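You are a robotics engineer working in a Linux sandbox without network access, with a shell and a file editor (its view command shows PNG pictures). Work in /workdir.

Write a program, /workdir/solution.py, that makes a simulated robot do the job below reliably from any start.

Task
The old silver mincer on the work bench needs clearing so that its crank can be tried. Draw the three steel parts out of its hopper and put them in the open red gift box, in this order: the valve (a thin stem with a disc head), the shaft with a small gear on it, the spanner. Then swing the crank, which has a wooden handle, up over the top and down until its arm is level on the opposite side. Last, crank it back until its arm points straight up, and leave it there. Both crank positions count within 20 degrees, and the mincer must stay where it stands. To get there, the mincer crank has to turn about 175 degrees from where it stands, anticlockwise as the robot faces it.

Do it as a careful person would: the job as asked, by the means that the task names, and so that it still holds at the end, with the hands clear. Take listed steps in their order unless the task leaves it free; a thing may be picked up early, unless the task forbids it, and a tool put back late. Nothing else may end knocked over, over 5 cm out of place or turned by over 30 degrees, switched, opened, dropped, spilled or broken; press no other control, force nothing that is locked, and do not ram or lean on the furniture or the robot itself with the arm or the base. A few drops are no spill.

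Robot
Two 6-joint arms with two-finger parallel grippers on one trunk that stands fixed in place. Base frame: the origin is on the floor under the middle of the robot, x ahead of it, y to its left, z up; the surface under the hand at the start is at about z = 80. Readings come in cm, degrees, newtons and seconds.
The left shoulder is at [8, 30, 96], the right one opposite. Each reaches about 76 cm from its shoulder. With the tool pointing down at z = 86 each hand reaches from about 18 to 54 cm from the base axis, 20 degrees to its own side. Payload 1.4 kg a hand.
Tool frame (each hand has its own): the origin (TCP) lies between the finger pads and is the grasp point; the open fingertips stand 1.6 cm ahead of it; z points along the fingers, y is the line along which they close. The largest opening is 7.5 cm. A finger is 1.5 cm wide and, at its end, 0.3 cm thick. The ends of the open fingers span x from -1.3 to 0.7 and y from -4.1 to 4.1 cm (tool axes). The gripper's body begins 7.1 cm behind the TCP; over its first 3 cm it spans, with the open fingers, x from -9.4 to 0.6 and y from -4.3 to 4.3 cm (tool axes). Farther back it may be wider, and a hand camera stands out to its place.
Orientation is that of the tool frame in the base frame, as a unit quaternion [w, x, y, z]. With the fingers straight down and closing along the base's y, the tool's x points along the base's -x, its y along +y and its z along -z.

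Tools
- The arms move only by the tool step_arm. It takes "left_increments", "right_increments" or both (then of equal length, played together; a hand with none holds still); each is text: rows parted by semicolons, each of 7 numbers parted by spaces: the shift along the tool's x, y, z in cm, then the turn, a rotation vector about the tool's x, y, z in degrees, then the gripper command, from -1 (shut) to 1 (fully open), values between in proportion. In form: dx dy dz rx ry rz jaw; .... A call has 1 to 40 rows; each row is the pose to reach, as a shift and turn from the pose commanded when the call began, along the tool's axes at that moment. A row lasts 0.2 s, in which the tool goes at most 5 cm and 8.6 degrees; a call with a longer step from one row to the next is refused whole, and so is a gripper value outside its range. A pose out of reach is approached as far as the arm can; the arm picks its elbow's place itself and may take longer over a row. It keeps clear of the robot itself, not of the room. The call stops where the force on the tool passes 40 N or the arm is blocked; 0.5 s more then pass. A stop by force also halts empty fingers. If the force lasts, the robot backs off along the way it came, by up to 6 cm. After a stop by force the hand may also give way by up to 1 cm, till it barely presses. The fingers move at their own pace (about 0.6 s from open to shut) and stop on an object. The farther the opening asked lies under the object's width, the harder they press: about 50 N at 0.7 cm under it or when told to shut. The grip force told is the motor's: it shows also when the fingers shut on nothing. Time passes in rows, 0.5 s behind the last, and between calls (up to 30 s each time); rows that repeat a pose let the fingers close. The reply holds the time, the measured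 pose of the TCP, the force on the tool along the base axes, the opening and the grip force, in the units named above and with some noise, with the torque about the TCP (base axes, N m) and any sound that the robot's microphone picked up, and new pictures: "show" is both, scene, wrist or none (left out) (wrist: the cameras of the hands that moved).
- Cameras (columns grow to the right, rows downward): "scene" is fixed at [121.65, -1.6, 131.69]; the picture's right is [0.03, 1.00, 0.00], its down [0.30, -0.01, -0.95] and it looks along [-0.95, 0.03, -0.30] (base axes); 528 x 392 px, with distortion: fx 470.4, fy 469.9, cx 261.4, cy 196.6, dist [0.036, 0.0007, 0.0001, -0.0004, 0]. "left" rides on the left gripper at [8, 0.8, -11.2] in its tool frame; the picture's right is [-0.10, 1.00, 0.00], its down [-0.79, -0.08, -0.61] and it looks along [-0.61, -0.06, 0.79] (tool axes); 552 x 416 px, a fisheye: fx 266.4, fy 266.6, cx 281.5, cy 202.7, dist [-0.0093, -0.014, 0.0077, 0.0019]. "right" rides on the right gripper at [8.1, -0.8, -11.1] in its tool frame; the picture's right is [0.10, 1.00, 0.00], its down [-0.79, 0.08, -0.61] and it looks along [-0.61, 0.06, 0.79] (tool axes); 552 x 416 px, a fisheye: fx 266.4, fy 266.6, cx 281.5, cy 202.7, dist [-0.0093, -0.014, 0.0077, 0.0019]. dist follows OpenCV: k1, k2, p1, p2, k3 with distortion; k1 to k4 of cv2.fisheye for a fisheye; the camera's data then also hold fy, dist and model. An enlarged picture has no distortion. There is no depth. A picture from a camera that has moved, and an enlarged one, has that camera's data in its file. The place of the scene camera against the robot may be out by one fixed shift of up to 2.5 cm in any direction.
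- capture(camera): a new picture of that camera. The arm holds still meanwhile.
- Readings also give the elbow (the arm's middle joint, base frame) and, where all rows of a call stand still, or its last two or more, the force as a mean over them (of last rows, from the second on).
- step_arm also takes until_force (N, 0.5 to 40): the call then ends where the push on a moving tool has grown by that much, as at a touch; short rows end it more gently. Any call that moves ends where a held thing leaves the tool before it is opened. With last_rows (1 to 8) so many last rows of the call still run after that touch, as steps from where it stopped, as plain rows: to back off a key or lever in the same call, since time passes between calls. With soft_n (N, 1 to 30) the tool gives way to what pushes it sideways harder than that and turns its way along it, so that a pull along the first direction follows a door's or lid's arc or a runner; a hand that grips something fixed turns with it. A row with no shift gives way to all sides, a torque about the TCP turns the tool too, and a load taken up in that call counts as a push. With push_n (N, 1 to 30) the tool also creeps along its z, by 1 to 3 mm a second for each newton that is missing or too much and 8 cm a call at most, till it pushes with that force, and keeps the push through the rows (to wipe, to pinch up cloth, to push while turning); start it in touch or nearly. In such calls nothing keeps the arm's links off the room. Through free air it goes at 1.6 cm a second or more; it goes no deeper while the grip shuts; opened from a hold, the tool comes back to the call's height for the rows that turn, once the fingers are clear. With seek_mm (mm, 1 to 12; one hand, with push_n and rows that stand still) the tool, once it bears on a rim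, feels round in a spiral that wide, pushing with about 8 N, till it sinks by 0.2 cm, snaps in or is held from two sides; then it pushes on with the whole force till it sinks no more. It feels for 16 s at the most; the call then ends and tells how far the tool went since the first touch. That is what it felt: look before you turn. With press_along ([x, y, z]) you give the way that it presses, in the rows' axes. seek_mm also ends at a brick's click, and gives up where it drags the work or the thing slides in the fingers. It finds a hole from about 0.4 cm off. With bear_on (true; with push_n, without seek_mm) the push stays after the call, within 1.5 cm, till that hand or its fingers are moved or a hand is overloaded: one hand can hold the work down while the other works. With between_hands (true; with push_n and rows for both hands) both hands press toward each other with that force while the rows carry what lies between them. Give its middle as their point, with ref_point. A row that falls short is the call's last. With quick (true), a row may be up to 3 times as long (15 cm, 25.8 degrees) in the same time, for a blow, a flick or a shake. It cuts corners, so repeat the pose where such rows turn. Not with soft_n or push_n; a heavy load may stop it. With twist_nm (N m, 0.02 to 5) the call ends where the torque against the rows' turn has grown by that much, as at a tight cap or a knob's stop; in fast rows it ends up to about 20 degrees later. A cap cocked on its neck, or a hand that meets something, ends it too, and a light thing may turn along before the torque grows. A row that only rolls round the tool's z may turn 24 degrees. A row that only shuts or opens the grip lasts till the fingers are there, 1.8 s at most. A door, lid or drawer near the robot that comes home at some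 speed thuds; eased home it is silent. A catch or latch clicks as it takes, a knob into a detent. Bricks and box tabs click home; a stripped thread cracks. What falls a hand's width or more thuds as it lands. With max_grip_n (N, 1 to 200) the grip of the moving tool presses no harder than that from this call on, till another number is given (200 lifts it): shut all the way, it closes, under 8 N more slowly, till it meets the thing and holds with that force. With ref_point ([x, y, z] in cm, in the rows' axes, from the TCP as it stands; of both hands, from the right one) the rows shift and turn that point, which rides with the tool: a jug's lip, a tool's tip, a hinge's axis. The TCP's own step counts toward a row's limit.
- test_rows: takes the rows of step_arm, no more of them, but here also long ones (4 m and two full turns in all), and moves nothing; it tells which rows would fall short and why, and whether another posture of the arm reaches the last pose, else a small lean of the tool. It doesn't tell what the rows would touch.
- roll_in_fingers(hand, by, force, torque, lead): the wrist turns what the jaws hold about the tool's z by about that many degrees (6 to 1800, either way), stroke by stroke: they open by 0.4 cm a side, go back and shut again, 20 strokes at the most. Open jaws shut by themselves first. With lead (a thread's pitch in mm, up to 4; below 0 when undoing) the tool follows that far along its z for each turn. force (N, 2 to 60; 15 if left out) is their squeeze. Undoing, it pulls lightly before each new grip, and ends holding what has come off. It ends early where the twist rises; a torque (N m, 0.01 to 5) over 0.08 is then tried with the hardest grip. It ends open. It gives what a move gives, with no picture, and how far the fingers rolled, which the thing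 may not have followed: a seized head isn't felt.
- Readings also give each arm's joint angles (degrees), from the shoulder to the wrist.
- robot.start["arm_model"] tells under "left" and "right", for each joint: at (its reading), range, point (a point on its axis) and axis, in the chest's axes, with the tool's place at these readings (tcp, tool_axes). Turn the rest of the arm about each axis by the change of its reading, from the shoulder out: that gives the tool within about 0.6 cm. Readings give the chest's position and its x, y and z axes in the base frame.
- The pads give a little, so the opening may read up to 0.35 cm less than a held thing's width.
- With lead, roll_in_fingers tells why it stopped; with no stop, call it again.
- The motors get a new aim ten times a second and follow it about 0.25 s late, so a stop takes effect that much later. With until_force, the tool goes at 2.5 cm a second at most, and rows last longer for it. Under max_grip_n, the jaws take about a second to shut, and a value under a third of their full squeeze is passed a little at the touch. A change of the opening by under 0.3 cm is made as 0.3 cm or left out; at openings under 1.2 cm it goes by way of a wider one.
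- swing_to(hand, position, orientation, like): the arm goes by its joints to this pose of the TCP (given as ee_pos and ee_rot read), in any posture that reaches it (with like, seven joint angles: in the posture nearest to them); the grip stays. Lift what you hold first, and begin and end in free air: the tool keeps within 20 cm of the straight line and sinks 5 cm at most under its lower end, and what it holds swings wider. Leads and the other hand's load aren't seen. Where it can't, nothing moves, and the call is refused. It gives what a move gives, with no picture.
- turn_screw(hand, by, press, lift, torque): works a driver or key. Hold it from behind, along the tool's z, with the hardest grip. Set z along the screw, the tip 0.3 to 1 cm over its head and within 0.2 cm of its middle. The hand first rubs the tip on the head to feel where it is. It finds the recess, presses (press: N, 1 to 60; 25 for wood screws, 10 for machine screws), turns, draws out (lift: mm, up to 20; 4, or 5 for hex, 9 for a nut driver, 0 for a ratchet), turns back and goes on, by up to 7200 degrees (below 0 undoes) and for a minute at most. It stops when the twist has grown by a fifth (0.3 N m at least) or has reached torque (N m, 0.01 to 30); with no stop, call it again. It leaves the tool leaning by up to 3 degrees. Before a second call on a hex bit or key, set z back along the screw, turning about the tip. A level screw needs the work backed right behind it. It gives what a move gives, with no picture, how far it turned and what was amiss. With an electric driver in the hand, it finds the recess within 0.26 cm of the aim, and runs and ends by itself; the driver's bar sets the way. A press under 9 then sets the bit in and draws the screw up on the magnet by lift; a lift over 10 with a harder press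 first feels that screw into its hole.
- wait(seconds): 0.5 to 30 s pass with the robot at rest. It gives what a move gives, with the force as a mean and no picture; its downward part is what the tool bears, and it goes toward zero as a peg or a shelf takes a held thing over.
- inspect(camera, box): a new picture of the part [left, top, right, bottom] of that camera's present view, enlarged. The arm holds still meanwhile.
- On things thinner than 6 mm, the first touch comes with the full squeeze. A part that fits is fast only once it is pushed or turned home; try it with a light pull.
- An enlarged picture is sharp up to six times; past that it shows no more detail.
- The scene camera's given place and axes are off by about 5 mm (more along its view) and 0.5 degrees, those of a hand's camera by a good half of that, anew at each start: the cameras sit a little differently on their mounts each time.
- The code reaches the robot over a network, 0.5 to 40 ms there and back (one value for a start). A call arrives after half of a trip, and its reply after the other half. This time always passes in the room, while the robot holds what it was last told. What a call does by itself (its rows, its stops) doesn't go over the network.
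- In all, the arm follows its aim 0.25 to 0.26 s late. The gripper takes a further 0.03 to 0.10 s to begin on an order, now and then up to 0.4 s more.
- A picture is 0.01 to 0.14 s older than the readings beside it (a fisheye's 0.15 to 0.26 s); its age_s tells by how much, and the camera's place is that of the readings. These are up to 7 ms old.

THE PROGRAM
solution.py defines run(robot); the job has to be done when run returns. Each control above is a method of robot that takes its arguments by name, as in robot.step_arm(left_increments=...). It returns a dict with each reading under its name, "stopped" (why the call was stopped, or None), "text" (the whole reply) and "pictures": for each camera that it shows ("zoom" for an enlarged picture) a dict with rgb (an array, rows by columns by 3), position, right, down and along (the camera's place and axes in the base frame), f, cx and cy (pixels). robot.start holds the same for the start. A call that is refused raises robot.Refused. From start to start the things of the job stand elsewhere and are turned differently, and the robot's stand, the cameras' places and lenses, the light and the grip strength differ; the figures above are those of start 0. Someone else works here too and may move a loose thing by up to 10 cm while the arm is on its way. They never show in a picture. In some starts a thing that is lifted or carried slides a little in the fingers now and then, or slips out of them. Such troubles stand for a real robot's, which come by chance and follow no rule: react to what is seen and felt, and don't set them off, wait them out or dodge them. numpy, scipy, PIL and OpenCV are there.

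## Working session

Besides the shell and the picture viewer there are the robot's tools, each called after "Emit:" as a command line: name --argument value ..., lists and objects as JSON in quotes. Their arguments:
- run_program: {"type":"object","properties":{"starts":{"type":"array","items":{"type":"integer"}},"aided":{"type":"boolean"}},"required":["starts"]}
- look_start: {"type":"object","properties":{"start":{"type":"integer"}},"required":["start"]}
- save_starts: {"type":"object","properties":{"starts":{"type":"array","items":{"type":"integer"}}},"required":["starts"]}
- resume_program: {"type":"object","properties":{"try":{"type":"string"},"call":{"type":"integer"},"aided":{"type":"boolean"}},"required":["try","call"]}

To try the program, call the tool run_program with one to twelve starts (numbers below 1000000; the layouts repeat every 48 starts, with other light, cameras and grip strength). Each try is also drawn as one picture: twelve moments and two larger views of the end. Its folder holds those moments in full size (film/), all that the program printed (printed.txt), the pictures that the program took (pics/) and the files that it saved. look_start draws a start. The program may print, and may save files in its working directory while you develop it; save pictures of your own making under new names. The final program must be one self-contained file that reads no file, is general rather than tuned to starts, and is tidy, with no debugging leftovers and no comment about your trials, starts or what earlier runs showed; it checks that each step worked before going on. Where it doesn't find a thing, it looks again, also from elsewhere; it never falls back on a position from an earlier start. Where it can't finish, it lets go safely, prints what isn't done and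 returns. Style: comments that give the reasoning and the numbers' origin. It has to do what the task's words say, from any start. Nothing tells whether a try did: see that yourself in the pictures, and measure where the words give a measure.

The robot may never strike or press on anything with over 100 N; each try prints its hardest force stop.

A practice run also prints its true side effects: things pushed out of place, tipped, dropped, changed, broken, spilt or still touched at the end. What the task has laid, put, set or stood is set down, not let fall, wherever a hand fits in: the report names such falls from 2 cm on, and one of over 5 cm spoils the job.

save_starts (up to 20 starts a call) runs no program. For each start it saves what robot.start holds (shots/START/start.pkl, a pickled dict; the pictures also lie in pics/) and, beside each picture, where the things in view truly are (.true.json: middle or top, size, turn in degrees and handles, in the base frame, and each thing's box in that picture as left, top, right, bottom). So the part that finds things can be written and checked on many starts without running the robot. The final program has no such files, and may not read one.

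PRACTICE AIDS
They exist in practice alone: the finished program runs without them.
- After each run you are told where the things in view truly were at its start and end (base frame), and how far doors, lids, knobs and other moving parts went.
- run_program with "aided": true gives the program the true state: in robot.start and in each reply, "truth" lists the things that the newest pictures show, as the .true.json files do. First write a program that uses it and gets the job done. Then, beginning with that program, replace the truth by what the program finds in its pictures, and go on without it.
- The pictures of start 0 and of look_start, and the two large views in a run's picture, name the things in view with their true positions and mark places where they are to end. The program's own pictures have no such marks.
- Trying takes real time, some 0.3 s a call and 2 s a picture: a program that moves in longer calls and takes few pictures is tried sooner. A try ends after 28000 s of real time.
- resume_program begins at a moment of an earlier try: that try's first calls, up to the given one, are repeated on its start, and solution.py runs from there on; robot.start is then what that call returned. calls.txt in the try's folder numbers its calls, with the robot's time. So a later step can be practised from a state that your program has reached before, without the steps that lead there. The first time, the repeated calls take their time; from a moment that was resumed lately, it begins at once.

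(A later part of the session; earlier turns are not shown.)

View /workdir/dev/m.png

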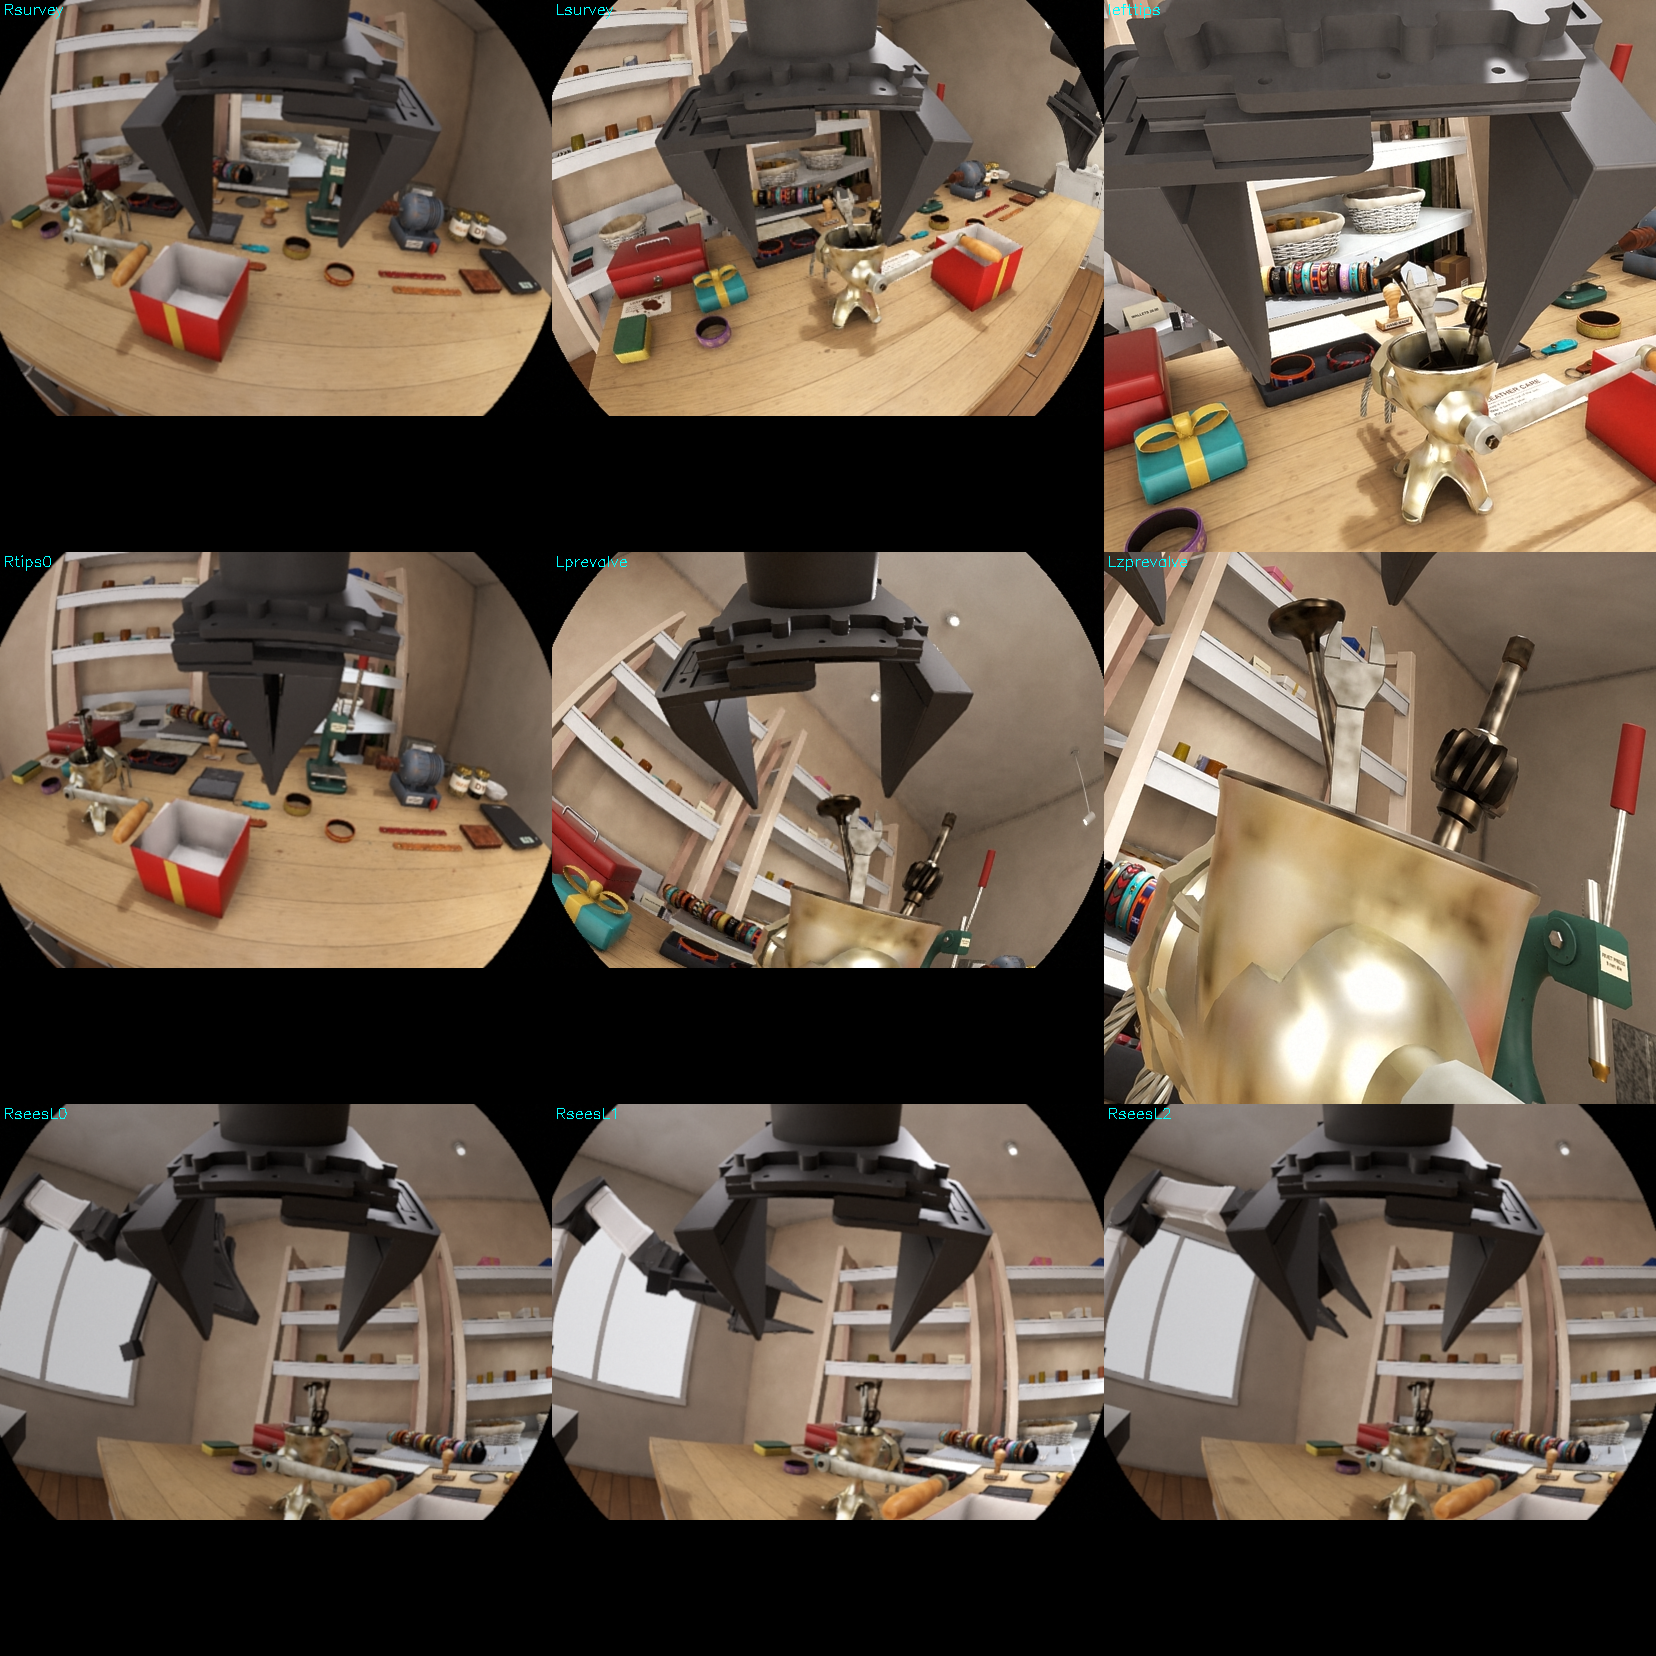

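```bash
cd /workdir && ls -la . dev runs && cat dev/vis.py
```

```text
.:
total 48
drwxr-xr-x  7 agent agent  4096 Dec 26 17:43 .
drwxr-xr-x 22 root  root   4096 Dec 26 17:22 ..
drwxr-xr-x  2 agent agent  4096 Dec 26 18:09 dev
drwxr-xr-x  2 agent agent  4096 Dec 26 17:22 pics
drwxr-xr-x 16 agent agent  4096 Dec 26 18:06 runs
drwxr-xr-x 50 agent agent  4096 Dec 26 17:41 shots
-rw-r--r--  1 agent agent 17090 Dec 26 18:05 solution.py
drwxr-xr-x  3 agent agent  4096 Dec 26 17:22 start0

dev:
total 19788
drwxr-xr-x 2 agent agent    4096 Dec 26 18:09 .
drwxr-xr-x 7 agent agent    4096 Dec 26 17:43 ..
-rw-r--r-- 1 agent agent    4513 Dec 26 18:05 arm.py
-rw-r--r-- 1 agent agent    4993 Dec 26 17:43 base.py
-rwxr-xr-x 1 agent agent     128 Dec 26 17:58 build.sh
-rw-r--r-- 1 agent agent    1074 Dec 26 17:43 e1.py
-rw-r--r-- 1 agent agent     564 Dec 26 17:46 e2.py
-rw-r--r-- 1 agent agent    1672 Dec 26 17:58 e3.py
-rw-r--r-- 1 agent agent    1447 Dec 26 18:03 e4.py
-rw-r--r-- 1 agent agent    1044 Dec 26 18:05 e5.py
-rw-r--r-- 1 agent agent    1219 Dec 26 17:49 grid.py
-rw-r--r-- 1 agent agent 3280251 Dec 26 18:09 m.png
-rw-r--r-- 1 agent agent 2006246 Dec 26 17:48 m2.png
-rw-r--r-- 1 agent agent    2990 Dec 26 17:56 model.py
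-rw-r--r-- 1 agent agent     799 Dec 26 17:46 mont.py
-rw-r--r-- 1 agent agent    1960 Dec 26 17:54 rect.py
-rw-r--r-- 1 agent agent 4966482 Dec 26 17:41 scenes0.png
-rw-r--r-- 1 agent agent 4950344 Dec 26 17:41 scenes1.png
-rw-r--r-- 1 agent agent 4959737 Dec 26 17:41 scenes2.png
-rw-r--r-- 1 agent agent     458 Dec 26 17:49 shift.pkl
-rw-r--r-- 1 agent agent     541 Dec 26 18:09 show.py
-rw-r--r-- 1 agent agent     982 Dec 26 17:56 t1.py
-rw-r--r-- 1 agent agent    2712 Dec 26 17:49 tri.py
-rw-r--r-- 1 agent agent    8581 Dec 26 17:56 vis.py

runs:
total 64
drwxr-xr-x 16 agent agent 4096 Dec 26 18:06 .
drwxr-xr-x  7 agent agent 4096 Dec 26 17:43 ..
drwxr-xr-x  3 agent agent 4096 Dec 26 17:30 002_start1
drwxr-xr-x  4 agent agent 4096 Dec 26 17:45 005_start0
drwxr-xr-x  4 agent agent 4096 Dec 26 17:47 006_start18
drwxr-xr-x  4 agent agent 4096 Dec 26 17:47 006_start27
drwxr-xr-x  4 agent agent 4096 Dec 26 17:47 006_start42
drwxr-xr-x  4 agent agent 4096 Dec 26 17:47 006_start43
drwxr-xr-x  4 agent agent 4096 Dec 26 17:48 006_start45
drwxr-xr-x  4 agent agent 4096 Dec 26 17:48 006_start6
drwxr-xr-x  4 agent agent 4096 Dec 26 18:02 007_start16
drwxr-xr-x  4 agent agent 4096 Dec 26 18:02 007_start22
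drwxr-xr-x  4 agent agent 4096 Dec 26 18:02 007_start3
drwxr-xr-x  4 agent agent 4096 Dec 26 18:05 008_start16
drwxr-xr-x  4 agent agent 4096 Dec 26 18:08 009_start16
drwxr-xr-x  4 agent agent 4096 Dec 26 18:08 009_start22
import numpy as np, cv2
from scipy.spatial import ConvexHull
from scipy.spatial.transform import Rotation as Rot
X,Y,Z=np.eye(3)
def unit(v):
    v=np.asarray(v,float); return v/(np.linalg.norm(v,axis=-1,keepdims=True)+1e-12)
def rot(axis,deg): return Rot.from_rotvec(unit(axis)*np.radians(deg)).as_matrix()
def pose(p=(0,0,0),R=np.eye(3)):
    T=np.eye(4);T[:3,:3]=R;T[:3,3]=p;return T
def apply(T,P): return np.asarray(P,float)@T[:3,:3].T+T[:3,3]
inv=np.linalg.inv
def turned(profile,sides=16):
    """convex pieces of a solid of revolution about z"""
    a=np.arange(sides)*2*np.pi/sides
    k=2/(1+np.cos(np.pi/sides))
    return np.array([[k*r*np.cos(t),k*r*np.sin(t),s] for s,r in profile for t in a])
def plate(outline,thick):
    return np.array([[x,w,s] for s,w in outline for x in(-thick/2,thick/2)])
def block(lo,hi): return np.array([[x,y,z] for x in(lo[0],hi[0]) for y in (lo[1],hi[1]) for z in (lo[2],hi[2])],float)
class Shape:
    def __init__(s,pieces):
        s.pieces=[np.asarray(p,float) for p in pieces]; s.planes=[];E=[]
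        for P in s.pieces:
            h=ConvexHull(P); eq=h.equations
            s.planes.append(eq[np.unique(eq.round(4),axis=0,return_index=True)[1]])
            for i,(tri,nb) in enumerate(zip(h.simplices,h.neighbors)):
                for k,j in enumerate(nb):
                    if j>i and eq[i,:3]@eq[j,:3]<0.99999:
                        a,b=np.delete(tri,k); E.append([P[a],P[b],eq[i,:3],eq[j,:3]])
        s.edges=np.array(E)
        allp=np.vstack(s.pieces); s.centre=(allp.min(0)+allp.max(0))/2
    def first_hit(s,eye,D):
        best=np.full(len(D),np.inf)
        for pl in s.planes:
            den=D@pl[:,:3].T; num=-(pl[:,:3]@eye+pl[:,3])
            t=num/np.where(np.abs(den)<1e-9,1e-9,den)
            tin=np.where(den<0,t,0).max(1); tout=np.where(den>=0,t,np.inf).min(1)
            best=np.where(tin<tout,np.minimum(best,tin),best)
        return best
    def distance(s,P):
        return np.min([(P@pl[:,:3].T+pl[:,3]).max(-1) for pl in s.planes],axis=0)
    def contour(s,eye,step):
        a,b,n1,n2=s.edges.transpose(1,0,2)
        k=((eye-a)*n1).sum(1)*((eye-a)*n2).sum(1)<0
        a,b,n=a[k],b[k],(n1+n2)[k]
        ang=np.linalg.norm(unit(b-eye)-unit(a-eye),axis=1)
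        ends=np.cumsum(ang); at=np.arange(step/2,ends[-1],step); i=np.searchsorted(ends,at)
        P=b[i]+(a-b)[i]*((ends[i]-at)/ang[i])[:,None]
        T=unit((b-a)[i]); out=unit(np.cross(T,P-eye)); out*=np.sign((out*n[i]).sum(1))[:,None]
        free=s.first_hit(eye,unit(P+0.05*out-eye))>np.linalg.norm(P-eye,axis=1)+0.4
        return P[free],T[free],out[free]
BINS=12
class View:
    def __init__(s,d,shrink=1):
        R=np.array([d['right'],d['down'],d['along']],float).T
        s.T=pose(d['position'],Rot.from_matrix(R).as_matrix())
        s.f=np.array([d['f'],d.get('fy',d['f'])]);s.c=np.array([d['cx'],d['cy']]);s.k=d.get('dist',[0]*5);s.fish=d.get('model')=='fisheye'
        s.rgb=d['rgb']; s._e=None
    @property
    def eye(s): return s.T[:3,3]
    def project(s,P):
        c=(P-s.eye)@s.T[:3,:3]; xy,z=c[...,:2],c[...,2:]; k=s.k
        if s.fish:
            r=np.linalg.norm(xy,axis=-1,keepdims=True)+1e-9;t=np.arctan2(r,z);t2=np.minimum(t*t,2.0)
            return s.c+s.f*xy/r*t*(1+t2*(k[0]+t2*(k[1]+t2*(k[2]+t2*k[3]))))
        xy=xy/np.maximum(z,0.01); r2=np.minimum((xy*xy).sum(-1,keepdims=True),2)
        return s.c+s.f*xy*(1+r2*(k[0]+r2*k[1]))
    def ray(s,uv):
        xy=(np.asarray(uv,float)-s.c)/s.f; rd=np.linalg.norm(xy,axis=-1,keepdims=True)+1e-9; r=rd;k=s.k
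        for _ in range(6):
            r2=r*r; r=rd/(1+r2*(k[0]+r2*(k[1]+(r2*(k[2]+r2*k[3]) if s.fish else 0))))
        t=r if s.fish else np.arctan(r)
        return np.concatenate([xy/rd*np.sin(t),np.cos(t)],-1)@s.T[:3,:3].T
    def inside(s,uv,m=2):
        h,w=s.rgb.shape[:2]
        return (uv[...,0]>m)&(uv[...,0]<w-1-m)&(uv[...,1]>m)&(uv[...,1]<h-1-m)
    def edges(s):
        if s._e is None:
            im=cv2.GaussianBlur(np.log(s.rgb.astype(np.float32)+25),(0,0),0.9)
            grey=im.mean(2,keepdims=True); im=grey+2.0*(im-grey)
            gx=cv2.Sobel(im,-1,1,0)/8; gy=cv2.Sobel(im,-1,0,1)/8
            a,b,c=[cv2.GaussianBlur(m.mean(2),(0,0),0.6) for m in (gx*gx,gy*gy,gx*gy)]
            g=np.sqrt(np.hypot(a-b,2*c)); th=np.arctan2(2*c,a-b)/2
            yy,xx=np.indices(g.shape,dtype=np.float32); dx,dy=np.cos(th),np.sin(th)
            side=[cv2.remap(g,xx+k*dx,yy+k*dy,cv2.INTER_LINEAR) for k in(-1,1)]
            ridge=(g>=side[0])&(g>side[1])
            floor=max(0.008,2.0*np.median(g))
            w=ridge*g*g/(g*g+floor*floor+0.5*cv2.GaussianBlur(g*g,(0,0),4))
            e=np.stack([w*np.maximum(np.cos(2*(th-k*np.pi/BINS)),0)**4 for k in range(BINS)]).astype(np.float32)
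            s._e=e; s._m={}
        return s._e
    def maps(s,sig):
        e=s.edges()
        if sig not in s._m:
            g=lambda m,q:cv2.GaussianBlur(m,(0,0),q)
            m=np.stack([np.minimum(g(m,sig)*sig*2.507,1) for m in e])
            if sig>1: m=np.stack([q-0.7*g(q,4*sig) for q in m])
            s._m[sig]=m
        return s._m[sig]
    def look(s,m,b,uv):
        h,w=m.shape[1:]; u=np.rint(uv).astype(int); ok=s.inside(uv)
        return m[b,u[...,1].clip(0,h-1),u[...,0].clip(0,w-1)]*ok
def nudge(T,d,c):
    R=Rot.from_rotvec(d[3:]).as_matrix()
    return pose(c+d[:3]-R@c,R)@T
def samples(view,shape,T,others=(),px=4.):
    P,Tn,out=shape.contour(apply(inv(T),view.eye),px/view.f[0])
    W=apply(T,P); keep=np.ones(len(W),bool); dist=np.linalg.norm(W-view.eye,axis=1)
    for sh,To in others:
        Ti=inv(To);e=apply(Ti,view.eye)
        keep&=sh.first_hit(e,unit(apply(Ti,W)-e))>dist
    return P[keep],Tn[keep]
def normals(view,W,Tw):
    uv=view.project(W); t=unit(view.project(W+0.01*Tw)-uv); n=t[:,::-1]*[1,-1]
    return uv,n,np.rint(np.arctan2(n[:,1],n[:,0])/np.pi*BINS).astype(int)%BINS
def polish(view,P,Tn,T0,c,d,info,sigmas):
    e=view.maps(0.7)
    for sig in sigmas:
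        T=nudge(T0,d,c);W=apply(T,P);uv,n,b=normals(view,W,Tn@T[:3,:3].T)
        G=np.stack([((view.project(W+0.01*a)-uv)*n).sum(1)/0.01 for a in np.eye(3)],1)
        J=np.hstack([G,np.cross(W-c-d[:3],G)])
        t=np.arange(-np.ceil(3*sig),np.ceil(3*sig)+.1,0.5 if sig<2 else 1)
        w=view.look(e,b[:,None],uv[:,None]+t[:,None]*n[:,None])**2*np.exp(-t*t/(2*sig*sig))*(t[1]-t[0])
        tot=w.sum(1); off=(w@t)/(tot+1e-9); wt=tot/(tot+0.15)/(4+sig*sig)
        H=(J.T*wt)@J+info
        d=d+np.linalg.solve(H,1.3*(J.T*wt)@off-info@d)
    T=nudge(T0,d,c);uv,n,b=normals(view,apply(T,P),Tn@T[:3,:3].T)
    t=np.array([-1,0,1.]); hit=view.look(e,b[:,None],uv[:,None]+t[:,None]*n[:,None]).max(1)
    return d,hit,view.inside(uv),H
def fit(view,shape,T0,cov,others=(),tries=4000,blur=4,keep=12,c=None):
    c=apply(T0,shape.centre) if c is None else c; info=inv(cov); rng=np.random.default_rng(0)
    P,Tn=samples(view,shape,T0,others,7.)
    W=apply(T0,P);uv,n,b=normals(view,W,Tn@T0[:3,:3].T)
    D=rng.multivariate_normal(np.zeros(6),cov*1.4,tries); m=view.maps(blur)
    sc=np.concatenate([view.look(m,b,view.project(W+d[:,None,:3]+np.cross(d[:,None,3:],W-c))).sum(1) for d in np.array_split(D,1+tries//500)])
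    sc-=0.5*((D@info)*D).sum(1)
    at=view.project(c+D[:,:3]); picked=[]
    for i in np.argsort(-sc)[:400]:
        if sum(np.linalg.norm(at[i]-at[j])<2*blur for j in picked)<3: picked.append(i)
        if len(picked)==keep: break
    res=[]
    for i in picked:
        d=D[i]
        for sigmas in ([blur]*3+[blur*.7]*3,[2.5,2.5,2,2,1.5,1.5,1.2,1.2]):
            P,Tn=samples(view,shape,nudge(T0,d,c),others)
            d,hit,seen,H=polish(view,P,Tn,T0,c,d,info,sigmas)
        res.append(((hit-0.15*seen).sum()-0.5*d@info@d,d,hit.sum()/max(seen.sum(),1),seen.sum(),H))
    res.sort(key=lambda r:-r[0]); sc,d,q,n,H=res[0]
    return nudge(T0,d,c),dict(score=sc,q=q,n=n,d=d,cov=inv(H),all=[round(r[0]) for r in res])
def doubt(T,c,tcp,shift,turn,hand_shift=0.5,hand_turn=3.):
    """covariance of the nudge"""
    r=c-tcp; A=np.vstack([np.cross(np.eye(3),r).T,np.eye(3)])
    C=A@A.T*np.radians(hand_turn)**2
    return C+np.diag(np.r_[np.square(shift)+hand_shift**2,np.radians(turn)**2])
def draw(view,items,k=1,flip=True):
    im=cv2.resize(view.rgb[...,::-1].copy(),None,fx=k,fy=k,interpolation=cv2.INTER_CUBIC)
    for sh,T,col,*o in items:
        P,_=samples(view,sh,T,o[0] if o else (),3./k)
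        for u in (view.project(apply(T,P))+.5)*k-.5:
            if 0<=u[0]<im.shape[1]-1 and 0<=u[1]<im.shape[0]-1: im[int(u[1]+.5),int(u[0]+.5)]=col
    return im[::-1,::-1].copy() if flip else im
```

```bash
cd /workdir && cat dev/model.py dev/arm.py dev/build.sh dev/show.py dev/mont.py
```

```text
from vis import *
def valve_p(): return [turned([(-5.4,.29),(3.7,.29)],10),turned([(3.7,.29),(4.4,.45)],10),turned([(4.4,.45),(4.75,.85)],12),turned([(4.75,.85),(5.07,1.72),(5.35,1.72)],20)]
def shaft_p(): return [turned([(-5.65,.45),(-1.65,.45)],10),turned([(-1.65,.6),(1.3,.57)],12),turned([(-.9,1.18),(1.0,1.18)],16),turned([(1.3,.4),(4.35,.4)],10),turned([(4.35,.45),(5.62,.45)],10)]
def spanner_p():
    jaw=[(3.3,.52),(3.3,1.2),(4.2,1.15),(4.9,.85),(4.9,.52)]
    return [plate([(-4.9,.52),(-4.9,-.52),(1.55,.52),(1.55,-.52)],.38),plate([(s,k*w) for s,w in[(1.55,.52),(2.6,1.12),(3.3,1.2)] for k in(1,-1)],.4),plate(jaw,.4),plate([(s,-w) for s,w in jaw],.4)]
def seat(c,lean,yaw=-25,side=0): return pose(c,rot(Z,yaw)@rot(X,-lean)@rot(Y,side))
ALONGX=pose(R=rot(Y,90))
PAR=dict(vx=8.1,vy=.2,vz=7.1,vl=27,vs=0,sx=4.6,sy=-3.3,sz=7.3,sl=-14.6,ss=0,px=6.85,py=.15,pz=6.8,pl=9,ps=0,
 rx=5.7,ry=-.5,rz=4.9,ra=3.7,rb=4.85,bx=5.7,by=-.2,ba=2.6,bb=3.3,R=17.28,ang=5.7,hx=0,hr=1,a0=1.1,a1=.65,ax0=-.1,ax1=-.85,hub=1.3,hub0=-.8,hub1=.55,body=2.5,b0=1.5,b1=3.,br=1.5)
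def seats(p=PAR): return dict(valve=seat([p['vx'],p['vy'],p['vz']],p['vl'],side=p['vs']),shaft=seat([p['sx'],p['sy'],p['sz']],p['sl'],side=p['ss']),spanner=seat([p['px'],p['py'],p['pz']],p['pl'],side=p['ps']))
def hopper_p(p=PAR):
    a=np.linspace(0,2*np.pi,25)
    def ring(cx,cy,z,ra,rb): return np.stack([cx+ra*np.cos(a),cy+rb*np.sin(a),z+0*a],1)
    rings=np.stack([ring(p['rx'],p['ry'],p['rz'],p['ra']-t,p['rb']-t) for t in(0,.3)]+[ring(p['bx'],p['by'],1,p['ba']-t,p['bb']-t) for t in (0,.3)],1)
    return [rings[i:i+2].reshape(-1,3) for i in range(24)]
def body_p(p=PAR):
    return [apply(ALONGX,turned(q)) for q in ([(p['hub0'],p['hub']),(p['hub1'],p['hub'])],[(-1.3,.5),(-.8,.5)],[(.55,1.1),(p['b0'],1.1)],[(p['b0'],p['br']),(p['b1'],p['body']),(10.5,p['body'])],[(10.5,3.5),(13,3.5)])]
def crank_p(ang,p=PAR):
    R=p['R'];k=p['hr']
    h=[apply(pose([p['hx'],-R,0])@ALONGX,turned(q)) for q in ([(-9.05,.6*k),(-8,1.0*k),(-6.5,1.17*k),(-5,1.15*k),(-3,1.02*k),(-1.35,.85*k)],[(-1.35,1.1),(-.4,1.1)])]
    arm=np.array([[x+t,-r,k*w] for r,x,w in((0,p['ax0'],p['a0']),(R,p['ax1'],p['a1'])) for t in(-.2,.2) for k in(1,-1)])
    return [q@rot(X,-ang).T for q in h+[arm]]
PARTS=dict(valve=valve_p(),shaft=shaft_p(),spanner=spanner_p())
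def mincer(parts=('valve','shaft','spanner'),ang=None,p=PAR):
    S=seats(p)
    return Shape(hopper_p(p)+body_p(p)+crank_p(p['ang'] if ang is None else ang,p)+[apply(S[n],q) for n in parts for q in PARTS[n]])
def hand_p(opening,grow=0):
    g=opening/2;out=[]
    secs=[(1.6,-.9,.4,.3),(-2,-2.9,.5,1.4),(-4,-5.2,.6,2.2),(-4.8,-9.4,.6,2.7),(-6.3,-9.4,.6,2.7)]
    for k in(1,-1):
        for pair in zip(secs,secs[1:]):
            out.append(np.array([[x,k*y,z+grow] for z,x0,x1,t in pair for x in(x0-grow,x1+grow) for y in(g-grow,g+t+grow)]))
    out.append(block((-9.4,-4.3-grow,-9),(.6+grow,4.3+grow,-6.3+grow)))
    out.append(turned([(-20,3),(-9,3)],12)+[-4.4,0,0])
    return out
from model import *
import pickle
DOWN=np.diag([-1.,1.,-1.])
def ori(yaw,tilt,roll=0): return rot(Z,yaw)@rot(Y,-tilt)@DOWN@rot(Z,roll)
def q2m(q): return Rot.from_quat([q[1],q[2],q[3],q[0]]).as_matrix()
def rv(R): return np.degrees(Rot.from_matrix(R).as_rotvec())
def shift(T,d): return pose(T[:3,3]+d,T[:3,:3])
LO=np.array([-148,-88,2,-88,-88,-118]);HI=np.array([148,118,175,88,88,118])
def joints(y0,T):
    """vectorised IK: angles, spare reach in cm"""
    R=T[...,:3,:3]; d=T[...,:3,3]-R@np.array([4.41,0,16.62])-[6,y0,96]
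    yaw=np.arctan2(d[...,1],d[...,0]); r=np.hypot(d[...,0],d[...,1])-2
    fw=np.stack([np.cos(yaw),np.sin(yaw),0*yaw],-1); lf=np.cross(Z,fw)
    xs,ys,zs=[(R[...,k]*lf).sum(-1) for k in range(3)]
    side=np.arcsin(zs.clip(-1,1)); tilt=np.arctan2((R[...,2]*fw).sum(-1),-R[...,2,2]); roll=np.arctan2(xs,ys)
    wx=r-7.4*np.sin(tilt); wz=d[...,2]+7.4*np.cos(tilt); D=np.hypot(wx,wz); L1,L2=26.39,25.23
    bend=np.arccos(((D*D-L1*L1-L2*L2)/(2*L1*L2)).clip(-1,1))
    a1=np.arctan2(wz,wx)+np.arctan2(L2*np.sin(bend),L1+L2*np.cos(bend))
    q=np.degrees(np.stack([yaw,-a1,bend,a1-bend-tilt,side,roll],-1))+[0,90,13.76,76.29,0,0]
    return q,L1+L2-D
def slack(y0,T):
    q,spare=joints(y0,T); return np.minimum(spare,np.minimum(q-LO,HI-q).min(-1)/8)
def between(A,B,f):
    d=Rot.from_matrix(A[:3,:3].T@B[:3,:3]).as_rotvec()
    return pose(A[:3,3]+f*(B[:3,3]-A[:3,3]),A[:3,:3]@Rot.from_rotvec(f*d).as_matrix())
def line(A,B,step=3.,turn=7.):
    n=int(max(1,np.ceil(np.linalg.norm(B[:3,3]-A[:3,3])/step),np.ceil(np.linalg.norm(rv(A[:3,:3].T@B[:3,:3]))/turn)))
    return [between(A,B,k/n) for k in range(1,n+1)]
LOG=[]
def keep(tag,r,**kw):
    LOG.append((tag,dict(r,**kw))); pickle.dump(LOG,open('log.pkl','wb')); return r
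def truth(r,name):
    for x in r.get('truth',[]):
        if x['name']==name and (name!='gift box' or x['size'][2]>5): return x
class Arm:
    def __init__(s,robot,side):
        s.robot=robot;s.side=side;s.r=robot.start;s.opening=7.5;s.y0=30 if side=='left' else -30
        s.cam=inv(s.pose)@View(robot.start['pictures'][side]).T
    @property
    def pose(s): return pose(s.r[s.side+'_ee_pos'],q2m(s.r[s.side+'_ee_rot']))
    @property
    def width(s): return s.r[s.side+'_width']
    @property
    def force(s): return np.array(s.r[s.side+'_wrist_force'])
    def follow(s,path,opening=None,**kw):
        if opening is not None: s.opening=opening
        origin=s.pose
        for i in range(0,len(path),40):
            rows=[inv(origin)@T for T in path[i:i+40]]; origin=path[i:i+40][-1]
            text=';'.join(' '.join('%.3f'%x for x in [*T[:3,3],*rv(T[:3,:3]),s.opening/3.75-1]) for T in rows)
            s.r=s.robot.step_arm(**{s.side+'_increments':text},**kw)
            if s.r['stopped']: print('STOP',s.side,s.r['stopped']); return False
        return True
    def move(s,T,opening=None,step=3.,within=None,**kw):
        path=line(s.pose,T,step); sl=slack(s.y0,np.array(path)).min()
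        if sl<0.1: print('slack',sl)
        ok=s.follow(path,opening,**kw); errs=[]
        for _ in range(5):
            e=s.pose[:3,3]-T[:3,3]; a=rv(s.pose[:3,:3]@T[:3,:3].T); errs.append((e.round(2).tolist(),round(np.linalg.norm(a),1)))
            if not ok or within is None or np.linalg.norm(e)<within: break
            ok=s.follow(line(s.pose,T))
        print('%.1f'%s.r['clock'],s.side,T[:3,3].round(1),errs,'F',s.force,'w',s.width)
        return ok
    def grip(s,opening,**kw):
        s.follow([s.pose],opening,**kw); print('grip',s.side,opening,s.width,s.r[s.side+'_grasp_force'],s.force)
    def view(s,tag,around=None,margin=1.5):
        v=View(s.robot.start['pictures'][s.side]); v.T=s.pose@s.cam
        if around is None: r=s.robot.capture(camera=s.side); d=r['pictures'][s.side]
        else:
            uv=v.project(around); m=margin*v.f[0]/np.linalg.norm(np.mean(around,0)-v.eye)
            lo=np.maximum(uv.min(0)-m,0);hi=np.minimum(uv.max(0)+m,v.rgb.shape[1::-1])
            r=s.robot.inspect(camera=s.side,box=[int(x) for x in (*lo,*hi)]); d=r['pictures']['zoom']
        keep(tag,dict(pic=d,H=s.pose,w=s.width,side=s.side,truth=r.get('truth')))
        return View(d)
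def tool_pose(y0,q):
    a1=np.radians(90-q[1]); a2=a1-np.radians(q[2]-13.76); t=np.degrees(a2)+76.29-q[3]; tr=np.radians(t)
    r=2+26.39*np.cos(a1)+25.23*np.cos(a2)+7.4*np.sin(tr); z=96+26.39*np.sin(a1)+25.23*np.sin(a2)-7.4*np.cos(tr)
    Rz=rot(Z,q[0]); R=Rz@rot(Y,-t)@rot(X,q[4])@DOWN@rot(Z,q[5])
    return pose(Rz@[r,0,z]+[6,y0,0]+R@[4.41,0,16.62],R)
#!/bin/bash
cd /workdir; cat dev/vis.py dev/model.py dev/arm.py "$@" | grep -v '^from \(vis\|model\|arm\) import' > solution.py
import sys; sys.path.insert(0,'dev')
import pickle,numpy as np,cv2
from mont import mont
def load(run): return pickle.load(open(f'runs/{run}/log.pkl','rb'))
if __name__=='__main__':
    ims=[]
    for a in sys.argv[3:]:
        run,tags=a.split(':'); lg=load(run)
        for t in tags.split(','):
            for tag,r in lg:
                if tag==t:
                    im=r['pic']['rgb'][::-1,::-1,::-1].copy(); cv2.putText(im,tag,(3,14),0,.5,(255,255,0),1); ims.append(im)
    mont(ims,'dev/m.png',int(sys.argv[1]),float(sys.argv[2]))
import sys,cv2,numpy as np
def mont(files,out,cols=3,scale=1.0,flip=False):
    ims=[]
    for f in files:
        im=cv2.imread(f) if isinstance(f,str) else f
        if flip: im=im[::-1,::-1].copy()
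        if scale!=1: im=cv2.resize(im,None,fx=scale,fy=scale,interpolation=cv2.INTER_AREA if scale<1 else cv2.INTER_CUBIC)
        if isinstance(f,str): cv2.putText(im,f.split('/')[-1][:-4],(3,14),0,0.5,(255,255,0),1)
        ims.append(im)
    H=max(i.shape[0] for i in ims);W=max(i.shape[1] for i in ims)
    rows=(len(ims)+cols-1)//cols
    m=np.zeros((H*rows,W*cols,3),np.uint8)
    for k,i in enumerate(ims): m[k//cols*H:k//cols*H+i.shape[0],k%cols*W:k%cols*W+i.shape[1]]=i
    cv2.imwrite(out,m)
if __name__=='__main__':
    mont(sys.argv[4:],sys.argv[1],int(sys.argv[2]),float(sys.argv[3]))
```

```bash
cd /workdir && cat dev/e3.py dev/e5.py; python dev/show.py 4 0.8 007_start3:Rsurvey,Lsurvey,Llook0,Lzlook0,Lztop0,Lprevalve,Lzprevalve,Lzpreshaft,Lzprespanner,Rzlook0,RseesL0,RseesL1
```

```text
GR=np.array([[0,0,1],[0,1,0],[-1,0,0.]])
def run(robot):
    keep('start',robot.start)
    piv=np.array(truth(robot.start,'mincer crank')['pivot']); TM=pose(piv); M=mincer(); S=seats()
    allp=apply(TM,np.vstack(M.pieces)); top=allp[(allp[:,2]>94)&(allp[:,0]>piv[0]+1)]
    L=Arm(robot,'left');R=Arm(robot,'right')
    tips=np.array([[0,-5,2],[0,5,2],[-3,0,-2],[.5,-6,-3],[.5,6,-3]])
    for A in (L,R):
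        A.move(shift(A.pose,[-2,0,8]))
    R.move(pose([40,-30,108],ori(0,30))); R.view('Rsurvey')
    L.move(pose([44,17,108],ori(-20,35))); L.view('Lsurvey')
    for A in (L,R):
        A.view(A.side+'tips',apply(A.pose,tips),.5)
    for o in (3.5,0):
        R.grip(o); R.view('Rtips%d'%o)
    R.grip(7.5)
    for k,(off,yaw,tilt) in enumerate([([-5,4,13],-25,58),([-4,-6,15],-40,62),([-4,10,12],-40,60)]):
        L.move(pose(piv+off,ori(yaw,tilt)),within=.3); L.view('Llook%d'%k); L.view('Lzlook%d'%k,allp); L.view('Lztop%d'%k,top)
    for n,s in (('valve',5.05),('shaft',3.),('spanner',3.2)):
        G=TM@S[n]@pose([0,0,s],GR)
        L.move(G@pose([0,0,-7]),within=.15); L.view('Lpre'+n); L.view('Lzpre'+n,top)
    L.move(pose([40,22,108],ori(-20,50)))
    R.move(pose([42,-20,110],ori(20,50)))
    for k,(off,yaw,tilt) in enumerate([([-8,-14,16],35,55),([-12,-6,14],35,60)]):
        R.move(pose(piv+off,ori(yaw,tilt))); R.view('Rlook%d'%k); R.view('Rzlook%d'%k,allp); R.view('Rztop%d'%k,top)
    R.move(pose([38,-12,106],ori(50,70)))
    for k,(yaw,tilt,roll) in enumerate([(-45,80,0),(-45,80,-80),(-75,60,60)]):
        L.move(pose([44,0,110],ori(yaw,tilt,roll)),opening=3); R.view('RseesL%d'%k); LOG[-1][1].update(H2=L.pose,w2=L.width)
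    keep('end',{})
def run(robot):
    rng=np.random.default_rng(1); out=[]
    Y0=dict(left=30,right=-30)
    C={s:pose(robot.start[s+'_ee_pos'],q2m(robot.start[s+'_ee_rot'])) for s in Y0}
    def go(Ts,n=None):
        n=n or max(len(line(C[s],Ts[s])) for s in Ts); kw={}
        for s in Ts:
            kw[s+'_increments']=';'.join(' '.join('%.4f'%x for x in [*D[:3,3],*rv(D[:3,:3]),1]) for D in [inv(C[s])@between(C[s],Ts[s],k/n) for k in range(1,n+1)])
        r=robot.step_arm(**kw); C.update(Ts)
        out.append({s:(joints(Y0[s],C[s])[0],joints(Y0[s],pose(r[s+'_ee_pos'],q2m(r[s+'_ee_rot'])))[0],r[s+'_joint angles']) for s in Y0})
    go({s:shift(C[s],[-1,0,12]) for s in Y0})
    for p,t in (([42,30,100],10),([48,30,104],40),([58,30,106],70),([72,30,106],90),([45,30,108],90)):
        B={s:pose([p[0],Y0[s],p[2]],ori(0,t)) for s in Y0}; go(B)
        for k in range(8):
            sg=rng.choice([-1,1],6) if k%2==0 else -sg
            go({s:tool_pose(Y0[s],joints(Y0[s],B[s])[0]+2.5*sg) for s in Y0},n=5)
    pickle.dump(out,open('fr.pkl','wb'))
```

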